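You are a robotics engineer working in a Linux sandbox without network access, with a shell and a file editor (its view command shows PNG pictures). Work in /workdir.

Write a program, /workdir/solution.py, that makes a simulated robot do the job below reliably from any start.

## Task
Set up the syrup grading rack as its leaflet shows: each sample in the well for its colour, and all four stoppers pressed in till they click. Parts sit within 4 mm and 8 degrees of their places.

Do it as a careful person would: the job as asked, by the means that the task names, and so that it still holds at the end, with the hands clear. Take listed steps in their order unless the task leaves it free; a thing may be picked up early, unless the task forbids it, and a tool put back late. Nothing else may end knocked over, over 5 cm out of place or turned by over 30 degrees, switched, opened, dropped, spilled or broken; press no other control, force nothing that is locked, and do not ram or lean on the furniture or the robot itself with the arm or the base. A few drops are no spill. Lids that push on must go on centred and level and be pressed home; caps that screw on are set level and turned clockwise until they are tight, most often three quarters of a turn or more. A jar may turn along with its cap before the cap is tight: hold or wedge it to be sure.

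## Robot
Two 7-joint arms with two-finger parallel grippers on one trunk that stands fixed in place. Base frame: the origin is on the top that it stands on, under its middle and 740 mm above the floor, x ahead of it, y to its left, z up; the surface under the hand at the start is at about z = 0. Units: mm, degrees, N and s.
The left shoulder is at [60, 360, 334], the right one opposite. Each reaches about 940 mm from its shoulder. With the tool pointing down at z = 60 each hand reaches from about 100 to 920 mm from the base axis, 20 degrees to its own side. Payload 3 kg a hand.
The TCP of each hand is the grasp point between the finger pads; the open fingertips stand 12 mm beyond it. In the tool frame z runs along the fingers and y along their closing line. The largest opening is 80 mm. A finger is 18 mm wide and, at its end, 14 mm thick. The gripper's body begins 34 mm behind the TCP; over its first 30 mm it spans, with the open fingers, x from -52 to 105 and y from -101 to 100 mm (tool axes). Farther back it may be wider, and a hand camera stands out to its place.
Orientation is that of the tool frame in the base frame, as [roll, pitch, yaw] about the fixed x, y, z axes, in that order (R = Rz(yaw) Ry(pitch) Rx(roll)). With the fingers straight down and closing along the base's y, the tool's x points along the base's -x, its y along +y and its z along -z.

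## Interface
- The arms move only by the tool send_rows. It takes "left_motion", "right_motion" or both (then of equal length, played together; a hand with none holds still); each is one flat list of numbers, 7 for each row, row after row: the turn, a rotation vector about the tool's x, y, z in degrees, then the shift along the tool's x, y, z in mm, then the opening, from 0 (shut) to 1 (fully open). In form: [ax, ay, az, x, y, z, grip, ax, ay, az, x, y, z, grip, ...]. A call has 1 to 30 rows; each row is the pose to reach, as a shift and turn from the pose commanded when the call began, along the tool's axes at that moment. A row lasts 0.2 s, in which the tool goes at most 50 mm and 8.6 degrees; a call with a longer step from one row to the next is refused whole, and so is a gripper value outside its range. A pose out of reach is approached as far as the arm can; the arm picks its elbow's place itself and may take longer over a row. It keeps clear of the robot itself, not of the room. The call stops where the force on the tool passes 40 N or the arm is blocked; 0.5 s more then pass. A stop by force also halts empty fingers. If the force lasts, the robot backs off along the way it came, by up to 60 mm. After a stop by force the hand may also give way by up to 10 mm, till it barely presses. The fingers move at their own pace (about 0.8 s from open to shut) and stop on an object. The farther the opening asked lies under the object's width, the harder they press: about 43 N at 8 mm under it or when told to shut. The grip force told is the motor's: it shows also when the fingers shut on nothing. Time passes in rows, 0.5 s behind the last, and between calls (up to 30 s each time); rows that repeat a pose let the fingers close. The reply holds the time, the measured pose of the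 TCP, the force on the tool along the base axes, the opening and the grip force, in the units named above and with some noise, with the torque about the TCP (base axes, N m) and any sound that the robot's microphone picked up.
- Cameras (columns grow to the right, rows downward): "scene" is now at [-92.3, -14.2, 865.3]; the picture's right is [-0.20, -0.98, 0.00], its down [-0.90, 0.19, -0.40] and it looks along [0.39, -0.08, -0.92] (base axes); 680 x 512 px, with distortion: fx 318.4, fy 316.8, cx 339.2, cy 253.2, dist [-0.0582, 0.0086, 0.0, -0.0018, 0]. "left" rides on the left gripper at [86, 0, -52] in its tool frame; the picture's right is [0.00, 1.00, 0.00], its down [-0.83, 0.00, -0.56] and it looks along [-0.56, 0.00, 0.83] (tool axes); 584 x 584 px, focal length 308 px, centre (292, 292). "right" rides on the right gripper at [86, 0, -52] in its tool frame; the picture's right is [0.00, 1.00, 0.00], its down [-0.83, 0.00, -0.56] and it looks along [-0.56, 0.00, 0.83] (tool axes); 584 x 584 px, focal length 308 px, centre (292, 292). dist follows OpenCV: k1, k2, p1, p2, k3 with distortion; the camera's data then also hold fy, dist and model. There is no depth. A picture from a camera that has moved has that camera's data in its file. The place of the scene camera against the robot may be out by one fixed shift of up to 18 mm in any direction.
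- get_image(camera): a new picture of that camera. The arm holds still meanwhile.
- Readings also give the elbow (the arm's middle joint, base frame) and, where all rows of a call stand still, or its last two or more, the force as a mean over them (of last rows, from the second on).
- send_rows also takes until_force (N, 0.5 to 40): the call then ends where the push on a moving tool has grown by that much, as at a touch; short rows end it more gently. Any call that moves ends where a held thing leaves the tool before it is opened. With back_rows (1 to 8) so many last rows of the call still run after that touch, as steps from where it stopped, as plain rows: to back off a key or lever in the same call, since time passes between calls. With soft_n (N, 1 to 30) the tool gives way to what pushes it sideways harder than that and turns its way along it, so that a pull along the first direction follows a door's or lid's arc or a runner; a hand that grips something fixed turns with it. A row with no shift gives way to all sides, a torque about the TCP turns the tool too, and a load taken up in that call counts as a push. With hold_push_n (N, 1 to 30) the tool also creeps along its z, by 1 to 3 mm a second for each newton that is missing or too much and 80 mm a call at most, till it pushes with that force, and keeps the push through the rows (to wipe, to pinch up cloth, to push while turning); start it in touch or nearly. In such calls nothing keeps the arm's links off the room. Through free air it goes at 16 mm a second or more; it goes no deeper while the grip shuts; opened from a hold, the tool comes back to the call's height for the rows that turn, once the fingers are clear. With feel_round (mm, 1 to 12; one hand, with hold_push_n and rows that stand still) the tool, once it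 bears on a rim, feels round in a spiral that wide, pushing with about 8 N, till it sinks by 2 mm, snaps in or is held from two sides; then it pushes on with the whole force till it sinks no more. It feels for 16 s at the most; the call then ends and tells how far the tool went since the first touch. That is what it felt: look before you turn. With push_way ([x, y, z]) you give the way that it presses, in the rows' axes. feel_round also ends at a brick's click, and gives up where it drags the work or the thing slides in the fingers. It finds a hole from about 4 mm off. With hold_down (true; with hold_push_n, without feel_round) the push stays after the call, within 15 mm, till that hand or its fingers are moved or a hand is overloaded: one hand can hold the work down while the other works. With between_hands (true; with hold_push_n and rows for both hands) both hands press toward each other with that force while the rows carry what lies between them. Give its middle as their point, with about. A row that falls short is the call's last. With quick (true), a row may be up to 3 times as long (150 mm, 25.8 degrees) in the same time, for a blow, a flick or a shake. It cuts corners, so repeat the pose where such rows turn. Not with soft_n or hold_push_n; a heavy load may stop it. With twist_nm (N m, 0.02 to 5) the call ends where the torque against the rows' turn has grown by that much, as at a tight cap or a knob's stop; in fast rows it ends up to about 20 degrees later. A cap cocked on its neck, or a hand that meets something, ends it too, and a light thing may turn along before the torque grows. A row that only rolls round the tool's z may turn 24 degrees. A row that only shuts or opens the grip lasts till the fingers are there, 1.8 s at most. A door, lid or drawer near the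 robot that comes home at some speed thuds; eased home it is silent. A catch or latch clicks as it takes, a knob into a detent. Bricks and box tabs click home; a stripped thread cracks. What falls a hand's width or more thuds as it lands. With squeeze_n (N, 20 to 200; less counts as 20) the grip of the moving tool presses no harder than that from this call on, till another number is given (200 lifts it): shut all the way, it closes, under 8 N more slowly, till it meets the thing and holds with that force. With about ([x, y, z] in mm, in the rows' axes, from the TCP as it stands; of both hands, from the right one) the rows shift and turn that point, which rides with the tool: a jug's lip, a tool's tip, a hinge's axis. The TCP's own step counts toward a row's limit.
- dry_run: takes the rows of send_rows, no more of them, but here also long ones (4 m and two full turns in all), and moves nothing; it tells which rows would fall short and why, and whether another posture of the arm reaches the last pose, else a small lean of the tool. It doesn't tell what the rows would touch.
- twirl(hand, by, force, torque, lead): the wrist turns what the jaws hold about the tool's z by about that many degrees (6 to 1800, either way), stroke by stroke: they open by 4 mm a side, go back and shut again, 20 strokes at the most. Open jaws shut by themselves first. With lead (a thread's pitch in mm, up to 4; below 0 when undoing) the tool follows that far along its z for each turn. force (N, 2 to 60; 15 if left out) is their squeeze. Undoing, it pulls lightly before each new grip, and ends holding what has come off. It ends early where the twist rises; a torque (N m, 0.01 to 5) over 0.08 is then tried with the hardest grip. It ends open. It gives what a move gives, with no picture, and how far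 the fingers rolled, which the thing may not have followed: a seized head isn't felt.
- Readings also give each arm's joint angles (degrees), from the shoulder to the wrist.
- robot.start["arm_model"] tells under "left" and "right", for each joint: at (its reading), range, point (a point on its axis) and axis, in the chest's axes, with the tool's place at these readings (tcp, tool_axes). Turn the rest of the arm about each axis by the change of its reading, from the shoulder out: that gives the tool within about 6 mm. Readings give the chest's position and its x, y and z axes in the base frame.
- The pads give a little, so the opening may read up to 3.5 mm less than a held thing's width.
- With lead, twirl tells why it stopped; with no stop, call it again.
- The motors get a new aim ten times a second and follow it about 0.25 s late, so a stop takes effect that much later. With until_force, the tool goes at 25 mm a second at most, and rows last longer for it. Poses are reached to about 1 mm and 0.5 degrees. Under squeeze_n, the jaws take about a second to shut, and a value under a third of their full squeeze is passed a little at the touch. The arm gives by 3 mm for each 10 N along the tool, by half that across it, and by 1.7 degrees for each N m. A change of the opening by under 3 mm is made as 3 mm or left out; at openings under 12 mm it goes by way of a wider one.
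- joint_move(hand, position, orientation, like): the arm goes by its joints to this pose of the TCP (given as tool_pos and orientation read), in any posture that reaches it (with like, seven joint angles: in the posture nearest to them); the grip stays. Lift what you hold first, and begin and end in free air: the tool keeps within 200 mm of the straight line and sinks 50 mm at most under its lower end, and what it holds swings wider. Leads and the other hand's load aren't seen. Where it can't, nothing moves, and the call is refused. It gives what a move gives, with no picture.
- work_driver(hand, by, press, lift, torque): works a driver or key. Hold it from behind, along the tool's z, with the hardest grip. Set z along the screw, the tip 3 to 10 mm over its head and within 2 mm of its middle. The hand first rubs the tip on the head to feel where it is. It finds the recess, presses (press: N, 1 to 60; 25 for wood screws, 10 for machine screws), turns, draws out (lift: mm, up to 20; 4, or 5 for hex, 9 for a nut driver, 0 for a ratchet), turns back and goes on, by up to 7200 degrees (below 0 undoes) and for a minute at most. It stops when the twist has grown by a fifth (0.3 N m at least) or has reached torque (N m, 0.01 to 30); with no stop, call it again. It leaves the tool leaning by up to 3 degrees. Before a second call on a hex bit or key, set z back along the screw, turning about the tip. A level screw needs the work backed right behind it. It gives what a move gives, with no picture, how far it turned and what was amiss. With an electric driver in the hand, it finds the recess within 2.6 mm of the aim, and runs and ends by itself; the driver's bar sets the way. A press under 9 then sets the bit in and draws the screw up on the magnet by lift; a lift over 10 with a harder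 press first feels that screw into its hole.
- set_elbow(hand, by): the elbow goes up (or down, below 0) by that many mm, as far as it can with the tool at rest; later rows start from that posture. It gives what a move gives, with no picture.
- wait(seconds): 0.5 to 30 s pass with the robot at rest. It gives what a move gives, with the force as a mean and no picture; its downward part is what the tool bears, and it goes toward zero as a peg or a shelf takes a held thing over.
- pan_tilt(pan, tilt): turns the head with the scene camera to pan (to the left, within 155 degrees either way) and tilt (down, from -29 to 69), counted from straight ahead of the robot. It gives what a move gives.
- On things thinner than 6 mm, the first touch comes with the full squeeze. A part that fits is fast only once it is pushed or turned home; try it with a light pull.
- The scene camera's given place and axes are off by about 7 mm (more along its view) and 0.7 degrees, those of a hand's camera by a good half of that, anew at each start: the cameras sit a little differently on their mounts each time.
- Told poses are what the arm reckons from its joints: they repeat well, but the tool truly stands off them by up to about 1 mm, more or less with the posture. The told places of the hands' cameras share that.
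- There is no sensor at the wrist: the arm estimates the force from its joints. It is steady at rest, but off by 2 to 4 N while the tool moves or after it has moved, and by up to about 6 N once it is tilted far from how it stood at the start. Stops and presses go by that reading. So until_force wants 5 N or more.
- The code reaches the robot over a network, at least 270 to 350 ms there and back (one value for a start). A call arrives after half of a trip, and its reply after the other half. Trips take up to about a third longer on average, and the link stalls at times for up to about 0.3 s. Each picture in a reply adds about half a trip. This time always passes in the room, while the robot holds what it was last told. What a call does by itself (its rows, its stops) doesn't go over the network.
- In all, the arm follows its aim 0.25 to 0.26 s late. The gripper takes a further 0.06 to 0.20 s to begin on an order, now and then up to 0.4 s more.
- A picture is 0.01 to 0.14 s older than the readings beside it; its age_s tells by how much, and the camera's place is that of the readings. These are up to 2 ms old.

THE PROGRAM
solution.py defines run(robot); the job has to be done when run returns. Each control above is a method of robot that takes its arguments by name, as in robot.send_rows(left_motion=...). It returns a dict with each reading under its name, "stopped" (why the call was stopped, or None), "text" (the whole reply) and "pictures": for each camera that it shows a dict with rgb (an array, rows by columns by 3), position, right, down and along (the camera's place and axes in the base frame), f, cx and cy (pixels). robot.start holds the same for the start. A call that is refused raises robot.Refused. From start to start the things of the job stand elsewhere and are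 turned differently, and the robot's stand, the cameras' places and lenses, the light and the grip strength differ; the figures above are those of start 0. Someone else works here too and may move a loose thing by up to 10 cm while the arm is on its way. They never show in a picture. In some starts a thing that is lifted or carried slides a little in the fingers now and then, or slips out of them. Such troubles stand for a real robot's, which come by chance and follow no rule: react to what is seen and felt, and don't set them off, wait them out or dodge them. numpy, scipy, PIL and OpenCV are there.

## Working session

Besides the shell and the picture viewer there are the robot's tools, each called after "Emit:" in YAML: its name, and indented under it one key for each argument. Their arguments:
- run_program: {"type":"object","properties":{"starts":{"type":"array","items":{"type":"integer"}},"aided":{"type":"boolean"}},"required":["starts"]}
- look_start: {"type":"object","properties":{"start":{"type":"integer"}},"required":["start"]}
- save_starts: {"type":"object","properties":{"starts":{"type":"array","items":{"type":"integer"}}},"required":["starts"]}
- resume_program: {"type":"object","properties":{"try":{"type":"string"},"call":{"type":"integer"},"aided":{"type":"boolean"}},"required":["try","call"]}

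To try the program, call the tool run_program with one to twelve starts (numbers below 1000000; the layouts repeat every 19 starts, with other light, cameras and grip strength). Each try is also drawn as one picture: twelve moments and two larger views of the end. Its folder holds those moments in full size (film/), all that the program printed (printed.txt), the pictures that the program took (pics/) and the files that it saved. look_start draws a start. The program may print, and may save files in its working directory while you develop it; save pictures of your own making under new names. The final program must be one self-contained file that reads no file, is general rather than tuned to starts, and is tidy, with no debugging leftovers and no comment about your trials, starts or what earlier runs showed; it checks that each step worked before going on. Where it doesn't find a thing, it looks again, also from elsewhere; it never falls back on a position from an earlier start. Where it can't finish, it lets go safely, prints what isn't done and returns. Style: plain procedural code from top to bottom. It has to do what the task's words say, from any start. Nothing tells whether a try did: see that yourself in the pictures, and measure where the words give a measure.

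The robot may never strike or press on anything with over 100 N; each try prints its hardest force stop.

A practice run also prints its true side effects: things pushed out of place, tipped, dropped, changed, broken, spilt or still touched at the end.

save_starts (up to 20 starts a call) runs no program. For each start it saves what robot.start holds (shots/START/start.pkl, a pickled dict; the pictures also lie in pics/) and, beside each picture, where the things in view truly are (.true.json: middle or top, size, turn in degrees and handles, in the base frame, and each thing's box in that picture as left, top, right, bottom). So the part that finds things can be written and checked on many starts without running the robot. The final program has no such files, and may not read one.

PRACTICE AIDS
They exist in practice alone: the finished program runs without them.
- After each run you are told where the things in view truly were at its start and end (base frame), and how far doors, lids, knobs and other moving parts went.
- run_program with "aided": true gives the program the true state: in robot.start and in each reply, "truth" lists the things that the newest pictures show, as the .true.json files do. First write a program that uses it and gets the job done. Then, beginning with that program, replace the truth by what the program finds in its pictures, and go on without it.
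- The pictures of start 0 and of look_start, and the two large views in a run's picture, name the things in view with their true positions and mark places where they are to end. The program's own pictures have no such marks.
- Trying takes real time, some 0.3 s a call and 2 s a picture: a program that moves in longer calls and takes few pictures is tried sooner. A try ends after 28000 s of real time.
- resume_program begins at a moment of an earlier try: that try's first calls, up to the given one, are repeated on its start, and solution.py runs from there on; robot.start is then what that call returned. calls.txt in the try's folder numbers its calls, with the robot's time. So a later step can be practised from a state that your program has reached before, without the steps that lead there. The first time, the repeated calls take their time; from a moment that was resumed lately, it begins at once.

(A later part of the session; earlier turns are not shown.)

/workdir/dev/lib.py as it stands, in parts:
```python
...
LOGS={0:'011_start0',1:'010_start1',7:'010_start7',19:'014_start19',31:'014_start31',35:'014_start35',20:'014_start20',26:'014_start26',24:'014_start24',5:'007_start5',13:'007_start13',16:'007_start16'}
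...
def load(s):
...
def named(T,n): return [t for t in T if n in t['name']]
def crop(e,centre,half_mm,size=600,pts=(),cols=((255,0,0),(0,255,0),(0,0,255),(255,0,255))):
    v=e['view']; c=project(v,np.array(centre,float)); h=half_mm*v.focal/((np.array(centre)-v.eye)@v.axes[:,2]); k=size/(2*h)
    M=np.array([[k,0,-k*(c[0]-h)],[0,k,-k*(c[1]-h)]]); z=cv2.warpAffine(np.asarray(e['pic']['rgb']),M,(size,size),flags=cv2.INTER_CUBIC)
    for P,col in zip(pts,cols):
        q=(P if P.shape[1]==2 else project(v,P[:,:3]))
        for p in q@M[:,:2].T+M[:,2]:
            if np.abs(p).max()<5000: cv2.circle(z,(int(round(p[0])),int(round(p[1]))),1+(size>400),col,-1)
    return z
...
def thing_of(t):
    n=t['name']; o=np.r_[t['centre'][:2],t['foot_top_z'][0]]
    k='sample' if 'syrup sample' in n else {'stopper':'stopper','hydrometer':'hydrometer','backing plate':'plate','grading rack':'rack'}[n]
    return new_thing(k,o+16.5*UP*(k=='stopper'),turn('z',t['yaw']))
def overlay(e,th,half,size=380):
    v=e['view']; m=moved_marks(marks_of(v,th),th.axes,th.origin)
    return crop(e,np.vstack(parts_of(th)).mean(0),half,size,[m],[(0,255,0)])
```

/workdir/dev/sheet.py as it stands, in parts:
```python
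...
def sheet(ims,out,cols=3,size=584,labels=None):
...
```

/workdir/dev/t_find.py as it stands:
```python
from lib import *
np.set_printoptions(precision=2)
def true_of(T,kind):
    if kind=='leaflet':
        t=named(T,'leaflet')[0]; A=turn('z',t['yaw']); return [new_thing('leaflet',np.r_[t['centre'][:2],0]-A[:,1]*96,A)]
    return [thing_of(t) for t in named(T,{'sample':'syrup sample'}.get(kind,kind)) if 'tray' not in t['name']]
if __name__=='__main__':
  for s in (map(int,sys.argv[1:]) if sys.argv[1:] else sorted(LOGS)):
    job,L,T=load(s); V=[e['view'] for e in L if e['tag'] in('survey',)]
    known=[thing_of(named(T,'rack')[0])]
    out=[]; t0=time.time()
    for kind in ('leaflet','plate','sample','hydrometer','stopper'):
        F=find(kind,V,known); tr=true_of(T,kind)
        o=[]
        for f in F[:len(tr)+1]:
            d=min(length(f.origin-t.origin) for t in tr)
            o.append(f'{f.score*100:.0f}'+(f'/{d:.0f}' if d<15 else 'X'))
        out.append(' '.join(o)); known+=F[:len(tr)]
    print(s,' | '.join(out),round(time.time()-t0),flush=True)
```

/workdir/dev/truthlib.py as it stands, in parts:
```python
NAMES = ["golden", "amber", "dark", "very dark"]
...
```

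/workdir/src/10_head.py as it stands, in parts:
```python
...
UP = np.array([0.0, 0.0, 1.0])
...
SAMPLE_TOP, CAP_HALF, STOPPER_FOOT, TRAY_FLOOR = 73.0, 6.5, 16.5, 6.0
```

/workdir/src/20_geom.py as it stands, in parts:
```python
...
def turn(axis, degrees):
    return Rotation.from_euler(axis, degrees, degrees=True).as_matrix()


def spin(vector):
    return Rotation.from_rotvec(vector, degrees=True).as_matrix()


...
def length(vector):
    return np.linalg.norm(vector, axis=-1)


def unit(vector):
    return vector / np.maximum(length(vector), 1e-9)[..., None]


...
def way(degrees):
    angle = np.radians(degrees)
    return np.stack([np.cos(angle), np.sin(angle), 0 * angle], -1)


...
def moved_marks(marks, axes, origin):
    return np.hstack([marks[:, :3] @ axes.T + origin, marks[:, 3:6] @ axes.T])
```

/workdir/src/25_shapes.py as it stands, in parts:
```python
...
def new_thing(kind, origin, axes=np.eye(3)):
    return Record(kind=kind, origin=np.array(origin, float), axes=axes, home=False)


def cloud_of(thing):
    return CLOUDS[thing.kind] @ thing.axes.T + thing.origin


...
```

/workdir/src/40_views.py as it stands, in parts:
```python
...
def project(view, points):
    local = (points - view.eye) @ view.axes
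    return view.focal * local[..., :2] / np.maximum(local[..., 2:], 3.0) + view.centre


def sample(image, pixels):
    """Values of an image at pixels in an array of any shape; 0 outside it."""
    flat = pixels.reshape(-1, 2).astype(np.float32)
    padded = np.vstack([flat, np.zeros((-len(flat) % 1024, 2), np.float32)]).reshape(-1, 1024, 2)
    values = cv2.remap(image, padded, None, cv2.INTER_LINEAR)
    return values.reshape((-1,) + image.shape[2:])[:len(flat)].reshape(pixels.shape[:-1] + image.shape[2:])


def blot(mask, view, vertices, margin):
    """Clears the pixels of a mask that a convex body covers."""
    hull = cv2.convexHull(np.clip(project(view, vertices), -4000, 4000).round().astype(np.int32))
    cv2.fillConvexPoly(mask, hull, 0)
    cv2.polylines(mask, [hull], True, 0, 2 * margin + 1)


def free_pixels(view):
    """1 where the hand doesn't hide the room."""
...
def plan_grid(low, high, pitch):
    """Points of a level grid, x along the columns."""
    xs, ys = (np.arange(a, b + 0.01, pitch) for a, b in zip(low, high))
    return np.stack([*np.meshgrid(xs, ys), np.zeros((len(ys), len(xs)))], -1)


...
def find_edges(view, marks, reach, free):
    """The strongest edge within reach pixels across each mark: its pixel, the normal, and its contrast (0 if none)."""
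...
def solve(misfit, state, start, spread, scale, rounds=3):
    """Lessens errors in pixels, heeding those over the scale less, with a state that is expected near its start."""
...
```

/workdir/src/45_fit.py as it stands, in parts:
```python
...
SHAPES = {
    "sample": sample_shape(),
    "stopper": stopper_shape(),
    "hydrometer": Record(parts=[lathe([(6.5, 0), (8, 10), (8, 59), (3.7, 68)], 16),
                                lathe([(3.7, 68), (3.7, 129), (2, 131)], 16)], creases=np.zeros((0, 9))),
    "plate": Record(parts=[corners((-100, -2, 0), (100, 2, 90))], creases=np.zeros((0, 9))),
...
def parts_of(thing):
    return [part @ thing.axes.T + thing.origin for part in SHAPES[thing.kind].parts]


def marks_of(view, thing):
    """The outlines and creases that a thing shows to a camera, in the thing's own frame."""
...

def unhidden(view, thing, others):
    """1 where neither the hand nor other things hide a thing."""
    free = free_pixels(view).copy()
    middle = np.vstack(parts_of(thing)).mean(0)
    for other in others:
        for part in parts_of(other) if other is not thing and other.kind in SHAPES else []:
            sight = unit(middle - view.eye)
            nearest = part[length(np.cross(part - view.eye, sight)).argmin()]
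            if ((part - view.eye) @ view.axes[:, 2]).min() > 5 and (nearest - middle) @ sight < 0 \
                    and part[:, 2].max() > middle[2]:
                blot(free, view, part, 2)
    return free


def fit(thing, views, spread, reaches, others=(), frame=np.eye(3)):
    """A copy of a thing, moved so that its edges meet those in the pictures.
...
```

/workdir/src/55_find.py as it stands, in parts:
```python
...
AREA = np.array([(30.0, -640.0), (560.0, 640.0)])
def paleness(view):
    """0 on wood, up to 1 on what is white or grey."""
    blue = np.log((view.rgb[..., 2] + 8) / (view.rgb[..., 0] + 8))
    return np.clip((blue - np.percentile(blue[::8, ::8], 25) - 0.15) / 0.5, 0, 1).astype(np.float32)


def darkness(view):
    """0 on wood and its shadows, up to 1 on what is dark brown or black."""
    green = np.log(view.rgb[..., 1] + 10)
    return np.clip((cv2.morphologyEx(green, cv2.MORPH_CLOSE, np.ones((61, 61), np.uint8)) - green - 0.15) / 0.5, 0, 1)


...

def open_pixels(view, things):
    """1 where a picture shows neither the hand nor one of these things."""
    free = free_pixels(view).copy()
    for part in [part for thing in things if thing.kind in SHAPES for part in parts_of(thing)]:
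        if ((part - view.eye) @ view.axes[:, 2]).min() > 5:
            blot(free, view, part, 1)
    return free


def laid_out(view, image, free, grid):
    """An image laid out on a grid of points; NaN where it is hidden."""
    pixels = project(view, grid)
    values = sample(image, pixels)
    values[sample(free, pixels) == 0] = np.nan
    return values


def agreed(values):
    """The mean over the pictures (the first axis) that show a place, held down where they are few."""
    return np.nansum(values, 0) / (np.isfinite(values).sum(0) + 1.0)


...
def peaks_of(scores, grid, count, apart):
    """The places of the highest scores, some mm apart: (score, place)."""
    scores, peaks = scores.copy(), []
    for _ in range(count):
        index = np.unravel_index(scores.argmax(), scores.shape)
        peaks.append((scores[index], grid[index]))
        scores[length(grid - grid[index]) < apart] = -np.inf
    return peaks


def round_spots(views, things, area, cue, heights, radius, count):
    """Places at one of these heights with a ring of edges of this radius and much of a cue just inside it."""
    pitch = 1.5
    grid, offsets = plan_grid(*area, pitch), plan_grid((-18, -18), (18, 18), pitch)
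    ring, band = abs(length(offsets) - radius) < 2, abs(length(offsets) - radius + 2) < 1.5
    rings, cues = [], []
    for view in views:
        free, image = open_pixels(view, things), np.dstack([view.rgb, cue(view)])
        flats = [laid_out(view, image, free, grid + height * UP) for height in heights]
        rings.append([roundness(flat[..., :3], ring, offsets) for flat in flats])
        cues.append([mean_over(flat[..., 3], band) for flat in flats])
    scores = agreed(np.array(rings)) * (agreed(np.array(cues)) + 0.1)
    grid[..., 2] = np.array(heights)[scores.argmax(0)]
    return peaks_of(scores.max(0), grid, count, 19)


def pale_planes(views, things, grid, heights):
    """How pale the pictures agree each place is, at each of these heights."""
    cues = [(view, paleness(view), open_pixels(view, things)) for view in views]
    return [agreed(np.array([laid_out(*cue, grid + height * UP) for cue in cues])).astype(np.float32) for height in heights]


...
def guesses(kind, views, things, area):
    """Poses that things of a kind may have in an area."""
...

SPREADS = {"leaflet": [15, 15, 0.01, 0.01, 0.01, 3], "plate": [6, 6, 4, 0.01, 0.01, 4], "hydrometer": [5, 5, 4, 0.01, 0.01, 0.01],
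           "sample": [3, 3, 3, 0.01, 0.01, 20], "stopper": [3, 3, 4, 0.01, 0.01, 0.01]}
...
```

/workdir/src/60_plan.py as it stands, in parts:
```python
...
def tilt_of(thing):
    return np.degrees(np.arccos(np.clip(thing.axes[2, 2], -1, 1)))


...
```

```bash
cd /workdir; sed -i 's/scores, peaks = scores.copy(), \[\]/scores, peaks = np.nan_to_num(scores, nan=-1.0), []/' src/55_find.py; cd dev; sed -i "s/if e\['tag'\] in('survey',)\]/if e['tag'] in('survey','calib')]/" t_find.py; export OMP_NUM_THREADS=1; (python3 t_find.py 0 1 2 3 4 5 6 7 8 9 10 11 > /tmp/c1.txt 2>&1 &) ; python3 t_find.py 13 14 15 16 17 18 19 20 24 26 31 35 > /tmp/c2.txt 2>&1; sleep 5; cat /tmp/c1.txt /tmp/c2.txt
```

```text
0 50/1 35X | 74/1 8X | 63/0 59/2 57/1 54/1 27X | 63/2 22X | 71/1 68/1 63/1 54/2 33X 8
1 42/3 | 70/1 14X | 63/1 62/2 59/1 49/2 27X | 54/3 25X | 73/1 69/1 64/1 59/0 32X 8
2 40/3 | 65/1 10X | 60/1 60/2 58/1 57/1 24X | 41/4 29X | 65/2 64/1 57/1 50/1 30X 8
3 44/2 | 38/3 29X | 62/1 57/1 57/1 53/1 30X | 57/1 35X | 72/1 68/1 68/1 39X 33/5 8
4 48/3 | 56/1 12X | 57/1 56/2 50/1 47/2 23X | 48/3 22X | 60/1 60/1 57/1 53/2 26X 8
5 48/2 | 39/1 27X | 65/0 62/1 60/0 58/1 30X | 49/3 17X | 64/0 62/1 36/7 36X 29X 8
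6 45/3 33X | 74/1 40X | 56/1 56/1 55/1 54/1 21X | 52/1 27X | 74/1 72/1 70/1 69/1 29X 8
7 47/3 | 37/11 | 56/2 56/2 54/2 50/2 20X | 59/3 10X | 64/2 56/7 43/3 42/9 39X 8
8 41/2 | 37/4 22X | 66/1 63/1 63/1 55/1 24X | 52/3 17X | 76/1 73/1 69/1 65/1 30X 8
9 41/2 | 65/2 18X | 59/1 57/1 56/2 53/1 23X | 53/2 19X | 70/1 70/2 66/1 37/5 36X 8
10 31/3 21X | 34/2 7X | 59/1 55/1 54/1 43/3 32X | 55/2 16X | 66/1 57/2 55/2 45/5 24X 8
11 47/2 | 40/5 24X | 63/0 56/1 52/1 49/1 25X | 57/0 22X | 74/1 73/1 71/1 67/0 30X 8
13 44/3 | 42/2 11X | 67/1 63/1 63/1 61/0 23X | 56/4 22X | 71/1 69/1 64/1 47/3 26X 8
14 39/4 26X | 40/1 21X | 56/1 53/1 45/1 35/6 20X | 44/4 22X | 64/1 57/0 56/1 39/2 31X 8
15 47/2 | 44/5 25X | 60/1 57/1 57/1 32/4 28X | 62/1 19X | 73/1 69/1 68/1 39/5 32X 9
16 41/11 28X | 57/1 | 66/0 65/1 58/0 55/0 25X | 38/2 25X | 57/1 56/1 36/4 35/2 35X 8
17 57/3 | 79/1 5X | 66/1 65/1 61/1 60/1 33X | 58/1 22X | 73/1 72/1 68/1 68/2 31X 8
18 45/12 | 17X 16X | 64/1 62/1 60/1 57/1 23X | 42/3 23X | 71/1 64/2 50X 32/3 31/4 8
19 48/10 38/11 | 66/2 8X | 58/2 53/1 48/2 43/6 20X | 58/2 21X | 68/1 66/1 58/1 53/1 36X 8
20 38/3 | 59/2 11X | 67/1 59/1 55/1 44/1 19X | 49/0 22X | 65/1 63/1 63/1 54/1 30X 8
24 43/2 | 41/3 32X | 64/1 63/1 58/1 53/2 30X | 40/4 23X | 55/1 51/0 49/0 38/7 34X 8
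26 52/3 | 44/6 37X | 67/1 66/1 62/0 60/1 22X | 61/1 10X | 70/2 52/9 40/3 36/5 35X 8
31 45/8 | 39/3 33X | 61/1 58/1 56/1 56/1 24X | 63/1 16X | 73/1 68/1 40/4 37/8 34X 8
35 48/3 32X | 78/1 | 57/1 54/1 53/0 52/0 23X | 55/3 34X | 79/1 78/0 66/1 39X 38X 8
```

```bash
cd /workdir/dev; cat > t.py <<'E'
from t_find import *
ims=[]
for s in (3,7,18,31):
    job,L,T=load(s); E=[e for e in L if e['tag'] in('survey','calib') and e['cam']=='right']
    print(s,named(T,'plate')); th=true_of(T,'plate')[0]
    for e in E[:2]+E[2:3]+E[-1:]: ims.append(overlay(e,th,130))
sheet(ims,'/tmp/a.png',4,380)
E
python3 t.py
```

```text
3 [{'name': 'backing plate', 'centre': [408.0, -214.0, 51.0], 'size': [200.0, 4.0, 90.0], 'yaw': -89.0, 'tilt': 2, 'foot_top_z': [6.0, 96.0]}]
7 [{'name': 'backing plate', 'centre': [398.0, -468.0, 51.0], 'size': [200.0, 4.0, 90.0], 'yaw': -89.0, 'tilt': 2, 'foot_top_z': [6.0, 96.0]}]
18 [{'name': 'backing plate', 'centre': [396.0, -450.0, 51.0], 'size': [200.0, 4.0, 90.0], 'yaw': -90.0, 'tilt': 2, 'foot_top_z': [6.0, 96.0]}]
31 [{'name': 'backing plate', 'centre': [396.0, -450.0, 51.0], 'size': [200.0, 4.0, 90.0], 'yaw': -90.0, 'tilt': 2, 'foot_top_z': [6.0, 96.0]}]
```

View /tmp/a.png

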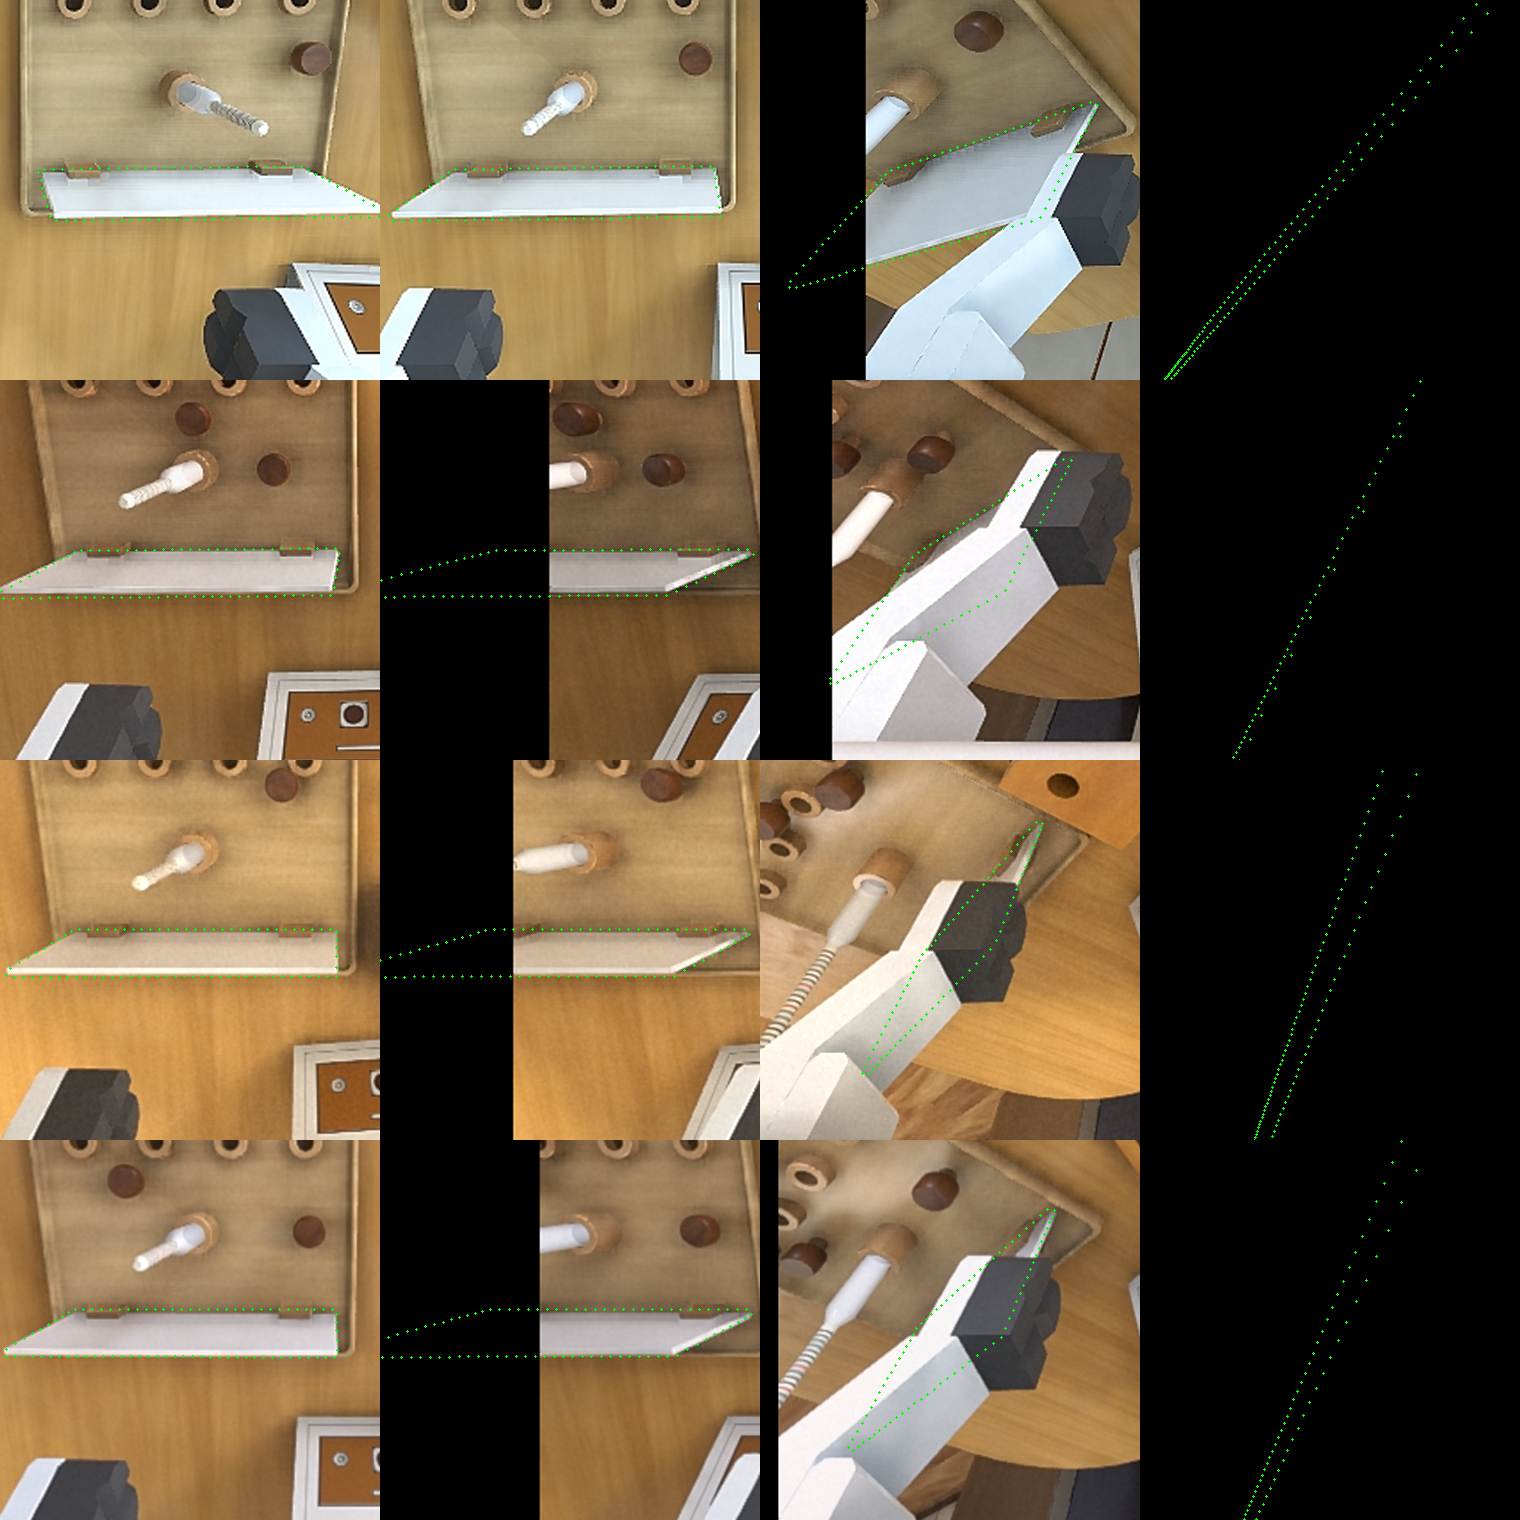

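```bash
cd /workdir; python3 - <<'E'
p='src/55_find.py'; s=open(p).read()
a=s.index('SPREADS ='); 
s=s[:a]+'''# How far a thing may be off a guess: shifts and turns along its own axes.
SPREADS = {"leaflet": [15, 15, 0.01, 0.01, 0.01, 3], "plate": [6, 6, 4, 3, 0.01, 4], "hydrometer": [5, 5, 4, 2, 2, 0.01],
           "sample": [3, 3, 3, 0.01, 0.01, 20], "stopper": [3, 3, 4, 0.01, 0.01, 0.01]}


def cap_match(view, stopper, others):
    """How well the dark pixels round a stopper match its cap, from -1 to 1; NaN where it isn't in view."""
    zoom = 2 * length(stopper.origin - view.eye) / view.focal
    middle, ticks = project(view, stopper.origin), (np.arange(81) - 40) / zoom
    pixels = middle + np.stack(np.meshgrid(ticks, ticks), -1)
    shown = sample(unhidden(view, stopper, others), pixels) > 0
    cap, plug = (cv2.convexHull(((project(view, part) - middle) * zoom + 40).round().astype(np.int32))
                 for part in parts_of(stopper))
    expected = cv2.fillConvexPoly(np.zeros((81, 81), np.uint8), cap, 1)
    if (view.eye - stopper.origin) @ stopper.axes[:, 2] < -CAP_HALF:
        cv2.fillConvexPoly(expected, plug, 0)
    if (shown * expected).sum() < 0.6 * expected.sum() or (stopper.origin - view.eye) @ view.axes[:, 2] < 30:
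        return np.nan
    red = np.log(sample(view.rgb, pixels)[..., 0][shown] + 10)
    return -np.corrcoef(np.clip(red, *np.percentile(red, (18, 60))), expected[shown])[0, 1]


def leaning(thing, tilt, toward):
    """A stopper tipped over toward a bearing, as low as it lay before."""
    tipped = new_thing(thing.kind, thing.origin, turn("zy", (0, 0)) @ turn("z", toward) @ turn("y", tilt))
    tipped.origin[2] += 3 - np.vstack(parts_of(tipped))[:, 2].min()
    return tipped


def fit_stopper(thing, views, others):
    """A stopper near a place, upright or lying in whichever way suits the pictures best."""
    def judged(guess, turns):
        found = fit(guess, views, [4, 4, 4, turns, turns, 0.01], (3, 2, 1.2), others, guess.axes)
        found.match = agreed(np.array([cap_match(view, found, others) for view in views] * 3))
        found.merit = found.score + 2 * found.match - 0.06 * (turns > 1)
        return found

    tried = [judged(new_thing("stopper", np.r_[thing.origin[:2], STOPPER_FOOT + 3]), 0.01), judged(leaning(thing, 180, 0), 0.01)]
    tried += [judged(leaning(thing, tilt, toward), 12) for tilt in (60, 95, 140) for toward in range(0, 360, 40)]
    best = max(tried, key=lambda found: found.merit)
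    best.tried=tried
    return best


def find(kind, views, things, area=AREA):
    """Things of a kind that the pictures show apart from the known ones, the surest first."""
    reaches = (10, 5, 3) if kind in ("leaflet", "plate") else (4, 2.5, 1.5)
    fits = [fit(guess, views, SPREADS[kind], reaches, things, guess.axes) for guess in guesses(kind, views, things, area)]
    found = []
    for thing in sorted(fits, key=lambda thing: -thing.score):
        if all(length(thing.origin - other.origin) > 19 for other in found):
            found.append(thing)
    return found
'''
s=s.replace('''    green = np.log(view.rgb[..., 1] + 10)
    return np.clip((cv2.morphologyEx(green, cv2.MORPH_CLOSE, np.ones((61, 61), np.uint8)) - green - 0.15) / 0.5, 0, 1)''','''    red = np.log(view.rgb[..., 0] + 10)
    return np.clip((cv2.morphologyEx(red, cv2.MORPH_CLOSE, np.ones((61, 61), np.uint8)) - red - 0.15) / 0.4, 0, 1)''')
open(p,'w').write(s)
E
cd dev; sed -i "s/if e\['tag'\] in('survey','calib')\]/if e['tag'] in('survey',)]/" t_find.py; cat > t_stop.py <<'E'
from t_find import *
for s in (map(int,sys.argv[1:]) if sys.argv[1:] else sorted(LOGS)):
    job,L,T=load(s); V=[e['view'] for e in L if e['tag'] in('survey',)]
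    known=[thing_of(named(T,'rack')[0])]+sum((true_of(T,k) for k in ('leaflet','plate','sample','hydrometer')),[])
    tr=[t for t in named(T,'stopper') if 'tray' not in t['name']]; o=[]; t0=time.time()
    for f in find('stopper',V,known)[:6]:
        g=fit_stopper(f,V,known); t=min(tr,key=lambda t:length(t['centre'][:2]-g.origin[:2]))
        d=length(t['centre']-(g.origin-5*g.axes[:,2]))
        o.append(f"{g.score*100:.0f},{g.match*100:.0f}"+(f"/{d:.0f}" if d<15 else 'X')+(f"[{tilt_of(g):.0f}:{t['tilt']}]" if d<15 and (t['tilt']>3 or tilt_of(g)>3) else ''))
    print(s,' '.join(o),round(time.time()-t0),flush=True)
E
export OMP_NUM_THREADS=1; (python3 t_stop.py 0 1 2 3 4 5 6 7 8 9 10 11 > /tmp/c1.txt 2>&1 &) ; python3 t_stop.py 13 14 15 16 17 18 19 20 24 26 31 35 > /tmp/c2.txt 2>&1; sleep 8; cat /tmp/c1.txt /tmp/c2.txt
```

```text
0 73,72/1 71,80/1 67,70/1 53,52/1 37,22X 30,30X 5
1 74,66/2 72,71/1 68,55/1 66,47/2 33,50X 29,40X 5
2 69,75/2 68,66/1 60,55/1 56,54/1 38,32X 37,35X 5
3 75,78/1 72,67/1 67,58/1 66,58/1 41,26X 35,31X 5
4 74,73/1 73,78/0 67,69/1 65,68/1 41,47X 38,29X 5
5 67,77/1 60,62/1 50,49X 43,48/1 58,51/1[60:59] 34,14X 5
6 72,66/1 69,76/1 68,77/1 66,60/1 43,16X 30,32X 5
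7 72,76/2 70,64/1 67,64/2 60,51/5 35,17X 25,6X 5
8 73,76/1 69,74/1 58,51/2 55,50/0 40,23X 34,25X 5
9 69,73/1 68,76/2 69,79/2 56,60/2 22,51X 28,21X 5
10 65,71/1 63,74/2 61,79/2 58,45/2 32,7X 33,27X 5
11 70,57/1 69,72/1 68,65/1 62,47/0 32,34X 27,26X 5
13 69,49/1 65,64/2 65,60/1 67,54/0[85:90] 29,24X 34,27X 5
14 67,74/1 59,39/1 58,74/1 44,57/3[149:147] 36,44X 33,38X 5
15 72,76/0 71,68/0 70,64/1 50,45/1 32,37X 38,25X 5
16 62,75/2 62,78/2 61,74/3 24,29X 38,38X 28,46X 5
17 74,74/1 73,76/1 71,78/1 67,41/1 32,22X 36,38X 5
18 73,69/0 68,79/1 61,39/0 59,63/1 30,28X 37,3X 5
19 73,73/1 71,80/1 62,70/0 56,53/1 38,35X 29,31X 5
20 70,76/1 68,66/1 58,48/1 58,57/1 17,39X 23,30X 5
24 62,79/1 60,63/1 56,52/1 62,58/1[61:59] 35,15X 33,36X 5
26 68,77/1 65,65/1 60,69/1 55,60/4 55,-4X 26,21X 5
31 64,70/5 63,80/1 60,67/4 58,52/1 47,14X 30,9X 5
35 73,62/1 70,70/3 68,77/1 39,28X 34,23X 28,36X 5
```

```bash
cd /workdir; python3 - <<'E'
p='src/45_fit.py'; s=open(p).read()
a=s.index('def unhidden'); 
s=s[:a]+'''def middle_of(thing):
    points = np.vstack(parts_of(thing))
    return (points.min(0) + points.max(0)) / 2


def blot_thing(mask, view, thing, above=0.0):
    """Clears the pixels of a mask that a thing covers with what it has above a height."""
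    for part in parts_of(thing) if thing.kind in SHAPES else []:
        if part[:, 2].max() > above and ((part - view.eye) @ view.axes[:, 2]).min() > 5:
            blot(mask, view, np.maximum(part, [-np.inf, -np.inf, above]), 2)


def sights_of(thing, views, others):
    """The pictures that show a thing, each with a mask that is 1 where neither the hand nor other things hide it."""
    middle, sights = middle_of(thing), []
    clouds = [(other, cloud_of(other)) for other in others if other is not thing]
    nearest = [(other, cloud[length(cloud - middle).argmin()]) for other, cloud in clouds]
    for view in views:
        if (middle - view.eye) @ view.axes[:, 2] > 30 and sample(free_pixels(view), project(view, cloud_of(thing))).any():
            free = free_pixels(view).copy()
            for other, point in nearest:
                if (view.eye - point) @ (point - middle) > 0:
                    blot_thing(free, view, other)
            sights.append((view, free))
    return sights


def fit(thing, sights, spread, reaches, frame=None, floor=-np.inf):
    """A copy of a thing, moved so that its edges over a floor meet those in the pictures.

    The spread tells how far it may be off: shifts and turns along its own axes or a frame's. The reaches are in mm.
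    The copy's support is the share of its edges that each picture confirms, its score that of all together.
    """
    found, state, spread = Record(**vars(thing)), np.zeros(6), np.array(spread, float)
    frame = thing.axes if frame is None else frame

    def pose(state):
        return spin(frame @ state[3:]) @ thing.axes, thing.origin + frame @ state[:3]

    def errors_in(edge, axes, origin):
        return ((project(edge.view, edge.points @ axes.T + origin) - edge.pixels) * edge.normals).sum(1)

    def misfit(state):
        axes, origin = pose(state)
        return np.concatenate([errors_in(edge, axes, origin) * edge.weights for edge in edges] + [[]])

    for reach in (*reaches, 0.0):
        edges = []
        for view, free in sights:
            marks = marks_of(view, found)
            in_room, pixels_per_mm = moved_marks(marks, found.axes, found.origin), view.focal / length(found.origin - view.eye)
            pixels, normals, contrast, visible = find_edges(view, in_room, max(2.0, round(reach * pixels_per_mm)), free)
            visible &= in_room[:, 2] > floor
            edges.append(Record(view=view, points=marks[visible, :3], pixels=pixels[visible], normals=normals[visible],
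                                weights=np.clip(contrast[visible] - 0.25, 0, 1), slack=0.8 + 0.25 * pixels_per_mm))
        if reach:
            state = solve(misfit, state, np.zeros(6), spread, 0.5 + reach * 0.4, 2)
            found.axes, found.origin = pose(state)
    confirmed = [edge.weights * np.exp(-(errors_in(edge, *pose(state)) / edge.slack) ** 2) for edge in edges]
    found.support = np.array([values.sum() / (len(values) + 5) for values in confirmed])
    found.score = sum(map(np.sum, confirmed)) / (sum(map(len, confirmed)) + 10)
    return found
'''
open(p,'w').write(s)
p='src/55_find.py'; s=open(p).read()
a=s.index('def open_pixels'); b=s.index('def agreed')
s=s[:a]+'''def laid_out(view, image, things, grid):
    """An image laid out on a level grid of points; NaN where the hand or one of the things hides it."""
    free, pixels = free_pixels(view).copy(), project(view, grid)
    for thing in things:
        blot_thing(free, view, thing, grid[0, 0, 2])
    values = sample(image, pixels)
    values[sample(free, pixels) == 0] = np.nan
    return values


'''+s[b:]
s=s.replace('''        free, image = open_pixels(view, things), np.dstack([view.rgb, cue(view)])
        flats = [laid_out(view, image, free, grid''','''        image = np.dstack([view.rgb, cue(view)])
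        flats = [laid_out(view, image, things, grid''').replace('paleness(view), open_pixels(view, things))','paleness(view), things)')
a=s.index('def cap_match')
s=s[:a]+'''def cap_match(stopper, view, free):
    """How well the dark pixels round a stopper match its cap, from -1 to 1; NaN where much of the cap is hidden."""
    zoom = 2 * length(stopper.origin - view.eye) / view.focal
    middle, ticks = project(view, stopper.origin), (np.arange(81) - 40) / zoom
    pixels = middle + np.stack(np.meshgrid(ticks, ticks), -1)
    shown = sample(free, pixels) > 0
    cap, plug = (cv2.convexHull(((project(view, part) - middle) * zoom + 40).round().astype(np.int32))
                 for part in parts_of(stopper))
    expected = cv2.fillConvexPoly(np.zeros((81, 81), np.uint8), cap, 1)
    if (view.eye - stopper.origin) @ stopper.axes[:, 2] < -CAP_HALF:
        cv2.fillConvexPoly(expected, plug, 0)
    if (shown * expected).sum() <= 0.6 * expected.sum():
        return np.nan
    red = np.log(sample(view.rgb, pixels)[..., 0][shown] + 10)
    red = np.clip(red, *np.percentile(red, (18, 60)))
    return -np.mean((red - red.mean()) * expected[shown]) / (red.std() * expected[shown].std() + 1e-6)


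def resting(kind, middle, tilt, toward):
    """A thing tipped toward a bearing that rests on the table or a tray with its middle over a place."""
    thing = new_thing(kind, np.zeros(3), turn("z", toward) @ turn("y", tilt))
    thing.origin = (middle - middle_of(thing)) * [1, 1, 0] + (TRAY_FLOOR / 2 - np.vstack(parts_of(thing))[:, 2].min()) * UP
    return thing


def fit_stopper(near, sights):
    """A stopper near a place, upright or lying in whichever way suits the pictures best."""
    tried = []
    for tilt, toward in [(0, 0), (180, 0), *product((60, 95, 140), range(0, 360, 40))]:
        guess, turns = resting("stopper", near, tilt, toward), 12 if tilt % 180 else 0.01
        guess.origin[:2] = near[:2]
        found = fit(guess, sights, [4, 4, 4, turns, turns, 0.01], (3, 2, 1.2))
        matches = np.array([cap_match(found, *sight) for sight in sights])
        found.score = (found.score + np.nansum(matches) / (np.isfinite(matches).sum() + 0.3)) / 2
        tried.append((found.score - 0.03 * (turns > 1), found))
    return max(tried, key=lambda entry: entry[0])[1]


def find(kind, views, things, area=AREA):
    """Things of a kind that the pictures show apart from the known ones, the surest first."""
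    fits, found = [], []
    for guess in guesses(kind, views, things, area):
        sights = sights_of(guess, views, things)
        fits.append(fit_stopper(guess.origin, sights) if kind == "stopper" else
                    fit(guess, sights, SPREADS[kind], (4, 2.5, 1.5) if kind in ("sample", "hydrometer") else (10, 5, 3)))
    for thing in sorted(fits, key=lambda thing: -thing.score):
        if all(length(thing.origin - other.origin) > 19 for other in found):
            found.append(thing)
    return found


def colour_of(bottle, sights):
    """A sample's colour as (red over blue, green over red, brightness), against that of the wood."""
    points = plan_grid((-9, -9), (9, 9), 3).reshape(-1, 3) @ bottle.axes.T + bottle.origin
    points = np.vstack([points + height * bottle.axes[:, 2] for height in (12, 24, 36)])
    colours = []
    for view, free in sights:
        pixels = project(view, points)
        seen = sample(view.rgb, pixels)[sample(free, pixels) > 0]
        colours.append(np.log(seen + 10) - np.log(np.median(view.rgb[:380:8, ::8].reshape(-1, 3), 0) + 10))
    red, green, blue = np.median(np.vstack(colours), 0)
    return np.array([red - blue, green - red, red])
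'''
open(p,'w').write(s)
E
cd dev; cat > t.py <<'E'
from t_find import *
R=[]
for s in sorted(LOGS):
    job,L,T=load(s); V=[e['view'] for e in L if e['tag'] in('survey',)]
    S=[thing_of([t for t in T if t['name']==n+' syrup sample'][0]) for n in NAMES]
    R.append([colour_of(x,sights_of(x,V,S)) for x in S])
R=np.array(R); print(R.min(0),R.max(0),sep='\n'); d=np.diff(R,axis=1); print(d.min(0),d.max(0),sep='\n')
E
export OMP_NUM_THREADS=1; python3 t.py;  (python3 t_find.py 0 1 2 3 4 5 6 7 8 9 10 11 > /tmp/c1.txt 2>&1 &) ; python3 t_find.py 13 14 15 16 17 18 19 20 24 26 31 35 > /tmp/c2.txt 2>&1; sleep 8; cat /tmp/c1.txt /tmp/c2.txt
```

```text
[[-0.14  0.01  0.05]
 [-0.32 -0.38 -0.15]
 [-0.59 -0.05 -0.49]
 [-0.74  0.14 -0.71]]
[[ 0.38  0.08  0.37]
 [ 0.56 -0.03  0.28]
 [-0.21  0.14 -0.08]
 [-0.54  0.24 -0.24]]
[[-0.36 -0.41 -0.21]
 [-1.06  0.1  -0.67]
 [-0.42  0.04 -0.39]]
[[ 0.26 -0.08 -0.05]
 [-0.08  0.51 -0.  ]
 [-0.03  0.25  0.08]]
0 66/2 49X | 18X 15X | 65/0 60/1 59/2 57/1 45X | 63/2 32X | 76/1 73/1 69/2 53/1 34X 6
1 73/4 55X | 80/2 22X | 67/1 67/2 64/1 25X 25X | 62/1 24X | 72/1 71/1 62/1 57/2 45X 6
2 76/3 52X | 75/2 26X | 63/1 61/1 60/2 53/1 27X | 47/0 26X | 73/2 67/1 58/1 55/2 41X 6
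3 72/2 | 84/2 22X | 69/0 57/0 57/1 56/2 27X | 38X 37X | 76/1 70/1 63/1 62/1 39X 6
4 58/3 | 67/1 25X | 57/1 56/1 52/1 45/1 27X | 30X 25X | 76/0 74/1 68/2 67/2 44X 5
5 57/2 | 31X 27X | 70/1 64/0 59/1 57/1 27X | 23X 21X | 73/1 62/0 55/7 47X 46/1 5
6 70/2 49X | 81/1 25X | 67/1 62/1 59/1 55/1 26X | 54/0 21X | 73/1 73/1 69/1 63/1 39X 6
7 55/2 | 18X 14X | 69/2 61X 60/2 60/1 54/2 | 31X 28X | 74/2 68/1 66/2 55/5 40X 5
8 66/3 42X | 19X 18X | 68/1 66/1 65/1 64/1 36X | 26X 20X | 75/1 72/1 55/2 53/1 33X 5
9 60/3 | 19X 18X | 68/1 67/1 66/1 62/2 36X | 63/2 33X | 74/2 73/1 71/1 58/2 49X 5
10 44/4 | 58/4 34X | 66/1 58/1 58/2 57/1 26X | 56/2 26X | 70/2 69/3 68/1 52/2 42X 6
11 67/3 46X | 78/3 18X | 65/1 63/1 63/1 60/1 30X | 23X 20X | 71/0 67/1 64/1 55/0 34X 6
13 56/3 | 21X 20X | 68/1 63/1 63/0 63/1 40X | 64/3 22X | 65/2 62/1 61/6 59/1 38X 6
14 53/3 | 63/5 15X | 59/1 56/1 55/1 41/7 25X | 21X 15X | 71/1 66/0 49/1 44/1 41X 5
15 78/2 | 85/2 33X | 62/1 61/1 57/1 30X 28X | 65/2 22X | 74/1 70/0 67/1 48/1 36X 5
16 63/2 | 24X 22X | 67/1 67/0 61/0 60/0 26X | 29X 21X | 70/2 69/1 68/2 41X 39X 5
17 80/3 53X | 87/1 29X | 72/1 70/2 68/1 60/1 32X | 35X 29X | 75/1 75/1 74/1 54/1 32X 5
18 64/2 49X | 35X 35X | 70/1 64/1 64/1 61/1 45X | 33X 31X | 74/1 72/1 61/0 51/1 31X 5
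19 58/3 43X | 80/1 32X | 62/2 59/1 56/1 56/1 30X | 63/1 28X | 76/1 73/1 66/1 55/0 36X 5
20 60/3 | 67/3 20X | 69/1 69/1 54/10 27X 24X | 24X 16X | 74/1 67/1 58/1 53/1 50X 6
24 59/2 | 27X 26X | 68/1 59/1 57/0 55/1 39X | 59/3 25X | 71/1 62/2 60/7 54/1 39X 5
26 61/3 | 18X 14X | 70/1 68/1 66/1 63/1 48X | 33X 28X | 73/1 66/1 66/1 58/4 32X 5
31 61/3 48X | 30X 26X | 64/1 61/1 58/1 53/3 38X | 30X 21X | 72/1 68/5 65/3 55/1 38X 6
35 61/2 | 26X 19X | 63/0 57/1 56/0 55X 54/1 | 32X 25/11 | 73/1 71/3 68/0 36X 34X 5
```

```bash
cd /workdir; python3 - <<'E'
p='src/55_find.py'; s=open(p).read()
s=s.replace('''def laid_out(view, image, things, grid):
    """An image laid out on a level grid of points; NaN where the hand or one of the things hides it."""
    free, pixels = free_pixels(view).copy(), project(view, grid)
    for thing in things:
        blot_thing(free, view, thing, grid[0, 0, 2])''','''def laid_out(view, image, things, grid, above=0.0):
    """An image laid out on a grid of points; NaN where it shows the hand, or one of the things above a height."""
    free, pixels = free_pixels(view).copy(), project(view, grid)
    for thing in things:
        blot_thing(free, view, thing, above)''')
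s=s.replace("flats = [laid_out(view, image, things, grid + height * UP) for height in heights]","flats = [laid_out(view, image, things, grid + height * UP, height * (cue is darkness)) for height in heights]")
a=s.index('def colour_of')
s=s[:a]+'''def colour_of(bottle, sights):
    """The colour of a sample's sides against that of the wood, as logarithms of red, green and blue."""
    colours = [np.zeros((0, 3))]
    for (view, free), angle in product(sights, range(0, 360, 90)):
        normal, along = bottle.axes @ way(angle), bottle.axes @ way(angle + 90)
        points = np.array([bottle.origin + 15 * normal + a * along + b * bottle.axes[:, 2]
                           for a, b in product(range(-8, 9, 4), range(14, 43, 4))])
        if unit(view.eye - points[20]) @ normal > 0.15:
            pixels, wood = project(view, points), np.median(view.rgb[::8, ::8][paleness(view)[::8, ::8] < 0.1], 0)
            colours.append(np.log((sample(view.rgb, pixels)[sample(free, pixels) > 0] + 10) / (wood + 10)))
    return np.median(np.vstack(colours), 0)
'''
open(p,'w').write(s)
E
cd dev; cat > t.py <<'E'
from t_find import *
R=[]
for s in sorted(LOGS):
    job,L,T=load(s); V=[e['view'] for e in L if e['tag'] in('survey',)]
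    S=[thing_of([t for t in T if t['name']==n+' syrup sample'][0]) for n in NAMES]
    R.append([colour_of(x,sights_of(x,V,S)) for x in S])
R=np.array(R); R=np.dstack([R,R[...,0]+R[...,1]-R[...,2],R[...,0]-R[...,2],R[...,0]-R[...,1]]); print(R.min(0),R.max(0),sep='\n'); d=np.diff(R,axis=1); print(d.min(0),d.max(0),sep='\n')
E
export OMP_NUM_THREADS=1; python3 t.py;  (python3 t_find.py 0 1 2 3 4 5 6 7 8 9 10 11 > /tmp/c1.txt 2>&1 &) ; python3 t_find.py 13 14 15 16 17 18 19 20 24 26 31 35 > /tmp/c2.txt 2>&1; sleep 8; cat /tmp/c1.txt /tmp/c2.txt
```

```text
[[-0.21 -0.25 -0.7  -0.06  0.1  -0.04]
 [-0.64 -0.79 -1.19 -0.73 -0.    0.09]
 [-0.79 -0.97 -0.83 -0.93 -0.19 -0.03]
 [-1.64 -1.79 -1.51 -1.92 -0.26 -0.08]]
[[ 0.3   0.34  0.1   0.75  0.65  0.08]
 [ 0.16 -0.05 -0.29  0.46  0.93  0.41]
 [-0.08 -0.11  0.04 -0.23  0.1   0.2 ]
 [-0.23 -0.21 -0.1  -0.34 -0.12  0.15]]
[[-0.75 -0.94 -0.71 -0.97 -0.33  0.13]
 [-0.67 -0.53 -0.09 -1.11 -0.99 -0.37]
 [-0.85 -0.82 -0.68 -0.99 -0.33 -0.23]]
[[-0.   -0.16  0.1   0.14  0.59  0.38]
 [ 0.19  0.39  0.94  0.13 -0.1  -0.07]
 [ 0.2   0.4   0.47  0.13 -0.01 -0.03]]
0 66/2 49X | 80/1 3X | 65/0 60/1 59/2 57/1 29X | 63/2 26X | 76/1 73/1 69/2 53/1 34X 5
1 73/4 55X | 80/2 2X | 67/1 67/2 64/1 55/1 23X | 62/1 31X | 72/1 71/1 62/1 57/2 45X 6
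2 76/3 52X | 75/2 2X | 63/1 61/1 60/2 53/1 20X | 47/0 23X | 73/2 67/1 58/1 55/2 41X 6
3 72/2 | 84/2 3X | 69/0 57/0 57/1 56/2 20X | 57/1 39X | 76/1 70/1 63/1 62/1 39X 6
4 58/3 | 67/1 2X | 57/1 56/1 52/1 45/1 20X | 51/1 27X | 76/0 74/1 68/2 67/2 44X 6
5 57/2 | 80/2 3X | 70/1 64/0 59/1 57/1 31X | 50/3 18X | 73/1 62/0 55/7 47X 46/1 6
6 70/2 49X | 81/1 1X | 67/1 62/1 59/1 55/1 24X | 54/0 21X | 73/1 73/1 69/1 63/1 39X 6
7 55/2 | 86/1 4X | 69/2 60/2 60/1 54/2 25X | 53/5 17X | 74/2 68/1 66/2 55/5 40X 5
8 66/3 42X | 83/3 71X | 68/1 66/1 65/1 64/1 23X | 56/1 13X | 75/1 72/1 55/2 53/1 33X 6
9 60/3 | 77/3 4X | 68/1 67/1 66/1 62/2 21X | 63/2 20X | 74/2 73/1 71/1 58/2 49X 5
10 44/4 | 58/4 2X | 66/1 58/1 58/2 57/1 28X | 56/2 9X | 70/2 69/3 68/1 52/2 42X 6
11 67/3 46X | 78/3 3X | 65/1 63/1 63/1 60/1 28X | 55/1 19X | 71/0 67/1 64/1 55/0 37X 6
13 56/3 | 82/3 6X | 68/1 63/1 63/0 63/1 19X | 64/3 11X | 65/2 62/1 61/6 59/1 38X 6
14 53/3 | 63/5 5X | 59/1 56/1 55/1 41/7 19X | 41/5 6X | 71/1 66/0 49/1 44/1 41X 6
15 78/2 | 85/2 4X | 62/1 61/1 57/1 29X 28/5 | 65/2 29X | 74/1 70/0 67/1 48/1 36X 6
16 63/2 | 67/2 58X | 67/1 67/0 61/0 60/0 26X | 52/3 29X | 70/2 69/1 68/2 62/4 45X 6
17 80/3 53X | 87/1 5X | 72/1 70/2 68/1 60/1 30X | 61/2 29X | 75/1 75/1 74/1 54/1 32X 6
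18 64/2 49X | 81/2 4X | 70/1 64/1 64/1 61/1 23X | 51/3 14X | 74/1 72/1 61/0 51/1 31X 6
19 58/3 43X | 80/1 4X | 62/2 59/1 56/1 56/1 19X | 63/1 22X | 76/1 73/1 66/1 55/0 36X 6
20 60/3 | 67/3 3X | 69/1 69/1 59/2 54/10 23X | 50/4 25X | 74/1 67/1 58/1 53/1 45X 6
24 59/2 | 76/2 3X | 68/1 59/1 57/0 55/1 22X | 59/3 14X | 71/1 62/2 60/7 54/1 39X 6
26 61/3 | 86/3 5X | 70/1 68/1 66/1 63/1 22X | 57/6 4X | 73/1 66/1 66/1 58/4 32X 5
31 61/3 48X | 82/3 4X | 64/1 61/1 58/1 53/3 25X | 55/4 17X | 72/1 68/5 65/3 55/1 38X 6
35 61/2 | 81/1 4X | 63/0 57/1 56/0 54/1 25X | 57/2 11X | 73/1 71/3 70/3 68/0 41X 5
```

```bash
cd /workdir/dev; cat > t.py <<'E'
from t_find import *
rows=[]
for s in (0,1,2,4,7,8,10,11,14,15,17,20):
    job,L,T=load(s); E=[e for e in L if e['tag'] in('survey',)]
    S=[thing_of([t for t in T if t['name']==n+' syrup sample'][0]) for n in NAMES]
    print(s,*[colour_of(x,sights_of(x,[e['view'] for e in E],S)) for x in S])
    rows.append(np.hstack([crop(e,middle_of(x),48,130) for e in (E[0],E[1],E[3]) for x in S]))
cv2.imwrite('/tmp/a.png',np.vstack(rows)[...,::-1])
E
python3 t.py
```

```text
0 [-0.06 -0.06 -0.49] [-0.18 -0.56 -1.01] [-0.42 -0.48 -0.32] [-0.94 -0.86 -0.69]
1 [0.1  0.15 0.01] [-0.64 -0.79 -0.71] [-0.54 -0.57 -0.43] [-0.99 -0.95 -0.76]
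2 [-0.08 -0.11 -0.44] [-0.26 -0.65 -0.75] [-0.5  -0.55 -0.41] [-0.48 -0.41 -0.22]
4 [-0.15 -0.21 -0.44] [-0.25 -0.63 -0.72] [-0.55 -0.63 -0.5 ] [-0.89 -0.84 -0.67]
7 [ 0.22  0.19 -0.34] [ 0.16 -0.05 -0.35] [-0.51 -0.58 -0.44] [-0.86 -0.79 -0.66]
8 [0.3  0.34 0.1 ] [-0.27 -0.37 -0.29] [-0.08 -0.11  0.04] [-0.23 -0.21 -0.1 ]
10 [-0.06 -0.08 -0.45] [-0.37 -0.73 -0.78] [-0.79 -0.97 -0.83] [-1.64 -1.79 -1.51]
11 [-0.04 -0.06 -0.35] [-0.21 -0.48 -0.59] [-0.46 -0.5  -0.36] [-0.62 -0.55 -0.41]
14 [-0.18 -0.22 -0.36] [-0.18 -0.38 -0.34] [-0.39 -0.44 -0.32] [-0.46 -0.42 -0.27]
15 [-0.16 -0.22 -0.49] [-0.26 -0.67 -1.19] [-0.31 -0.38 -0.25] [-0.74 -0.67 -0.51]
17 [-0.15 -0.2  -0.42] [-0.16 -0.45 -0.55] [-0.48 -0.51 -0.38] [-0.73 -0.67 -0.5 ]
20 [ 0.08  0.11 -0.06] [-0.53 -0.63 -0.53] [-0.5  -0.52 -0.39] [-0.96 -0.89 -0.74]
```

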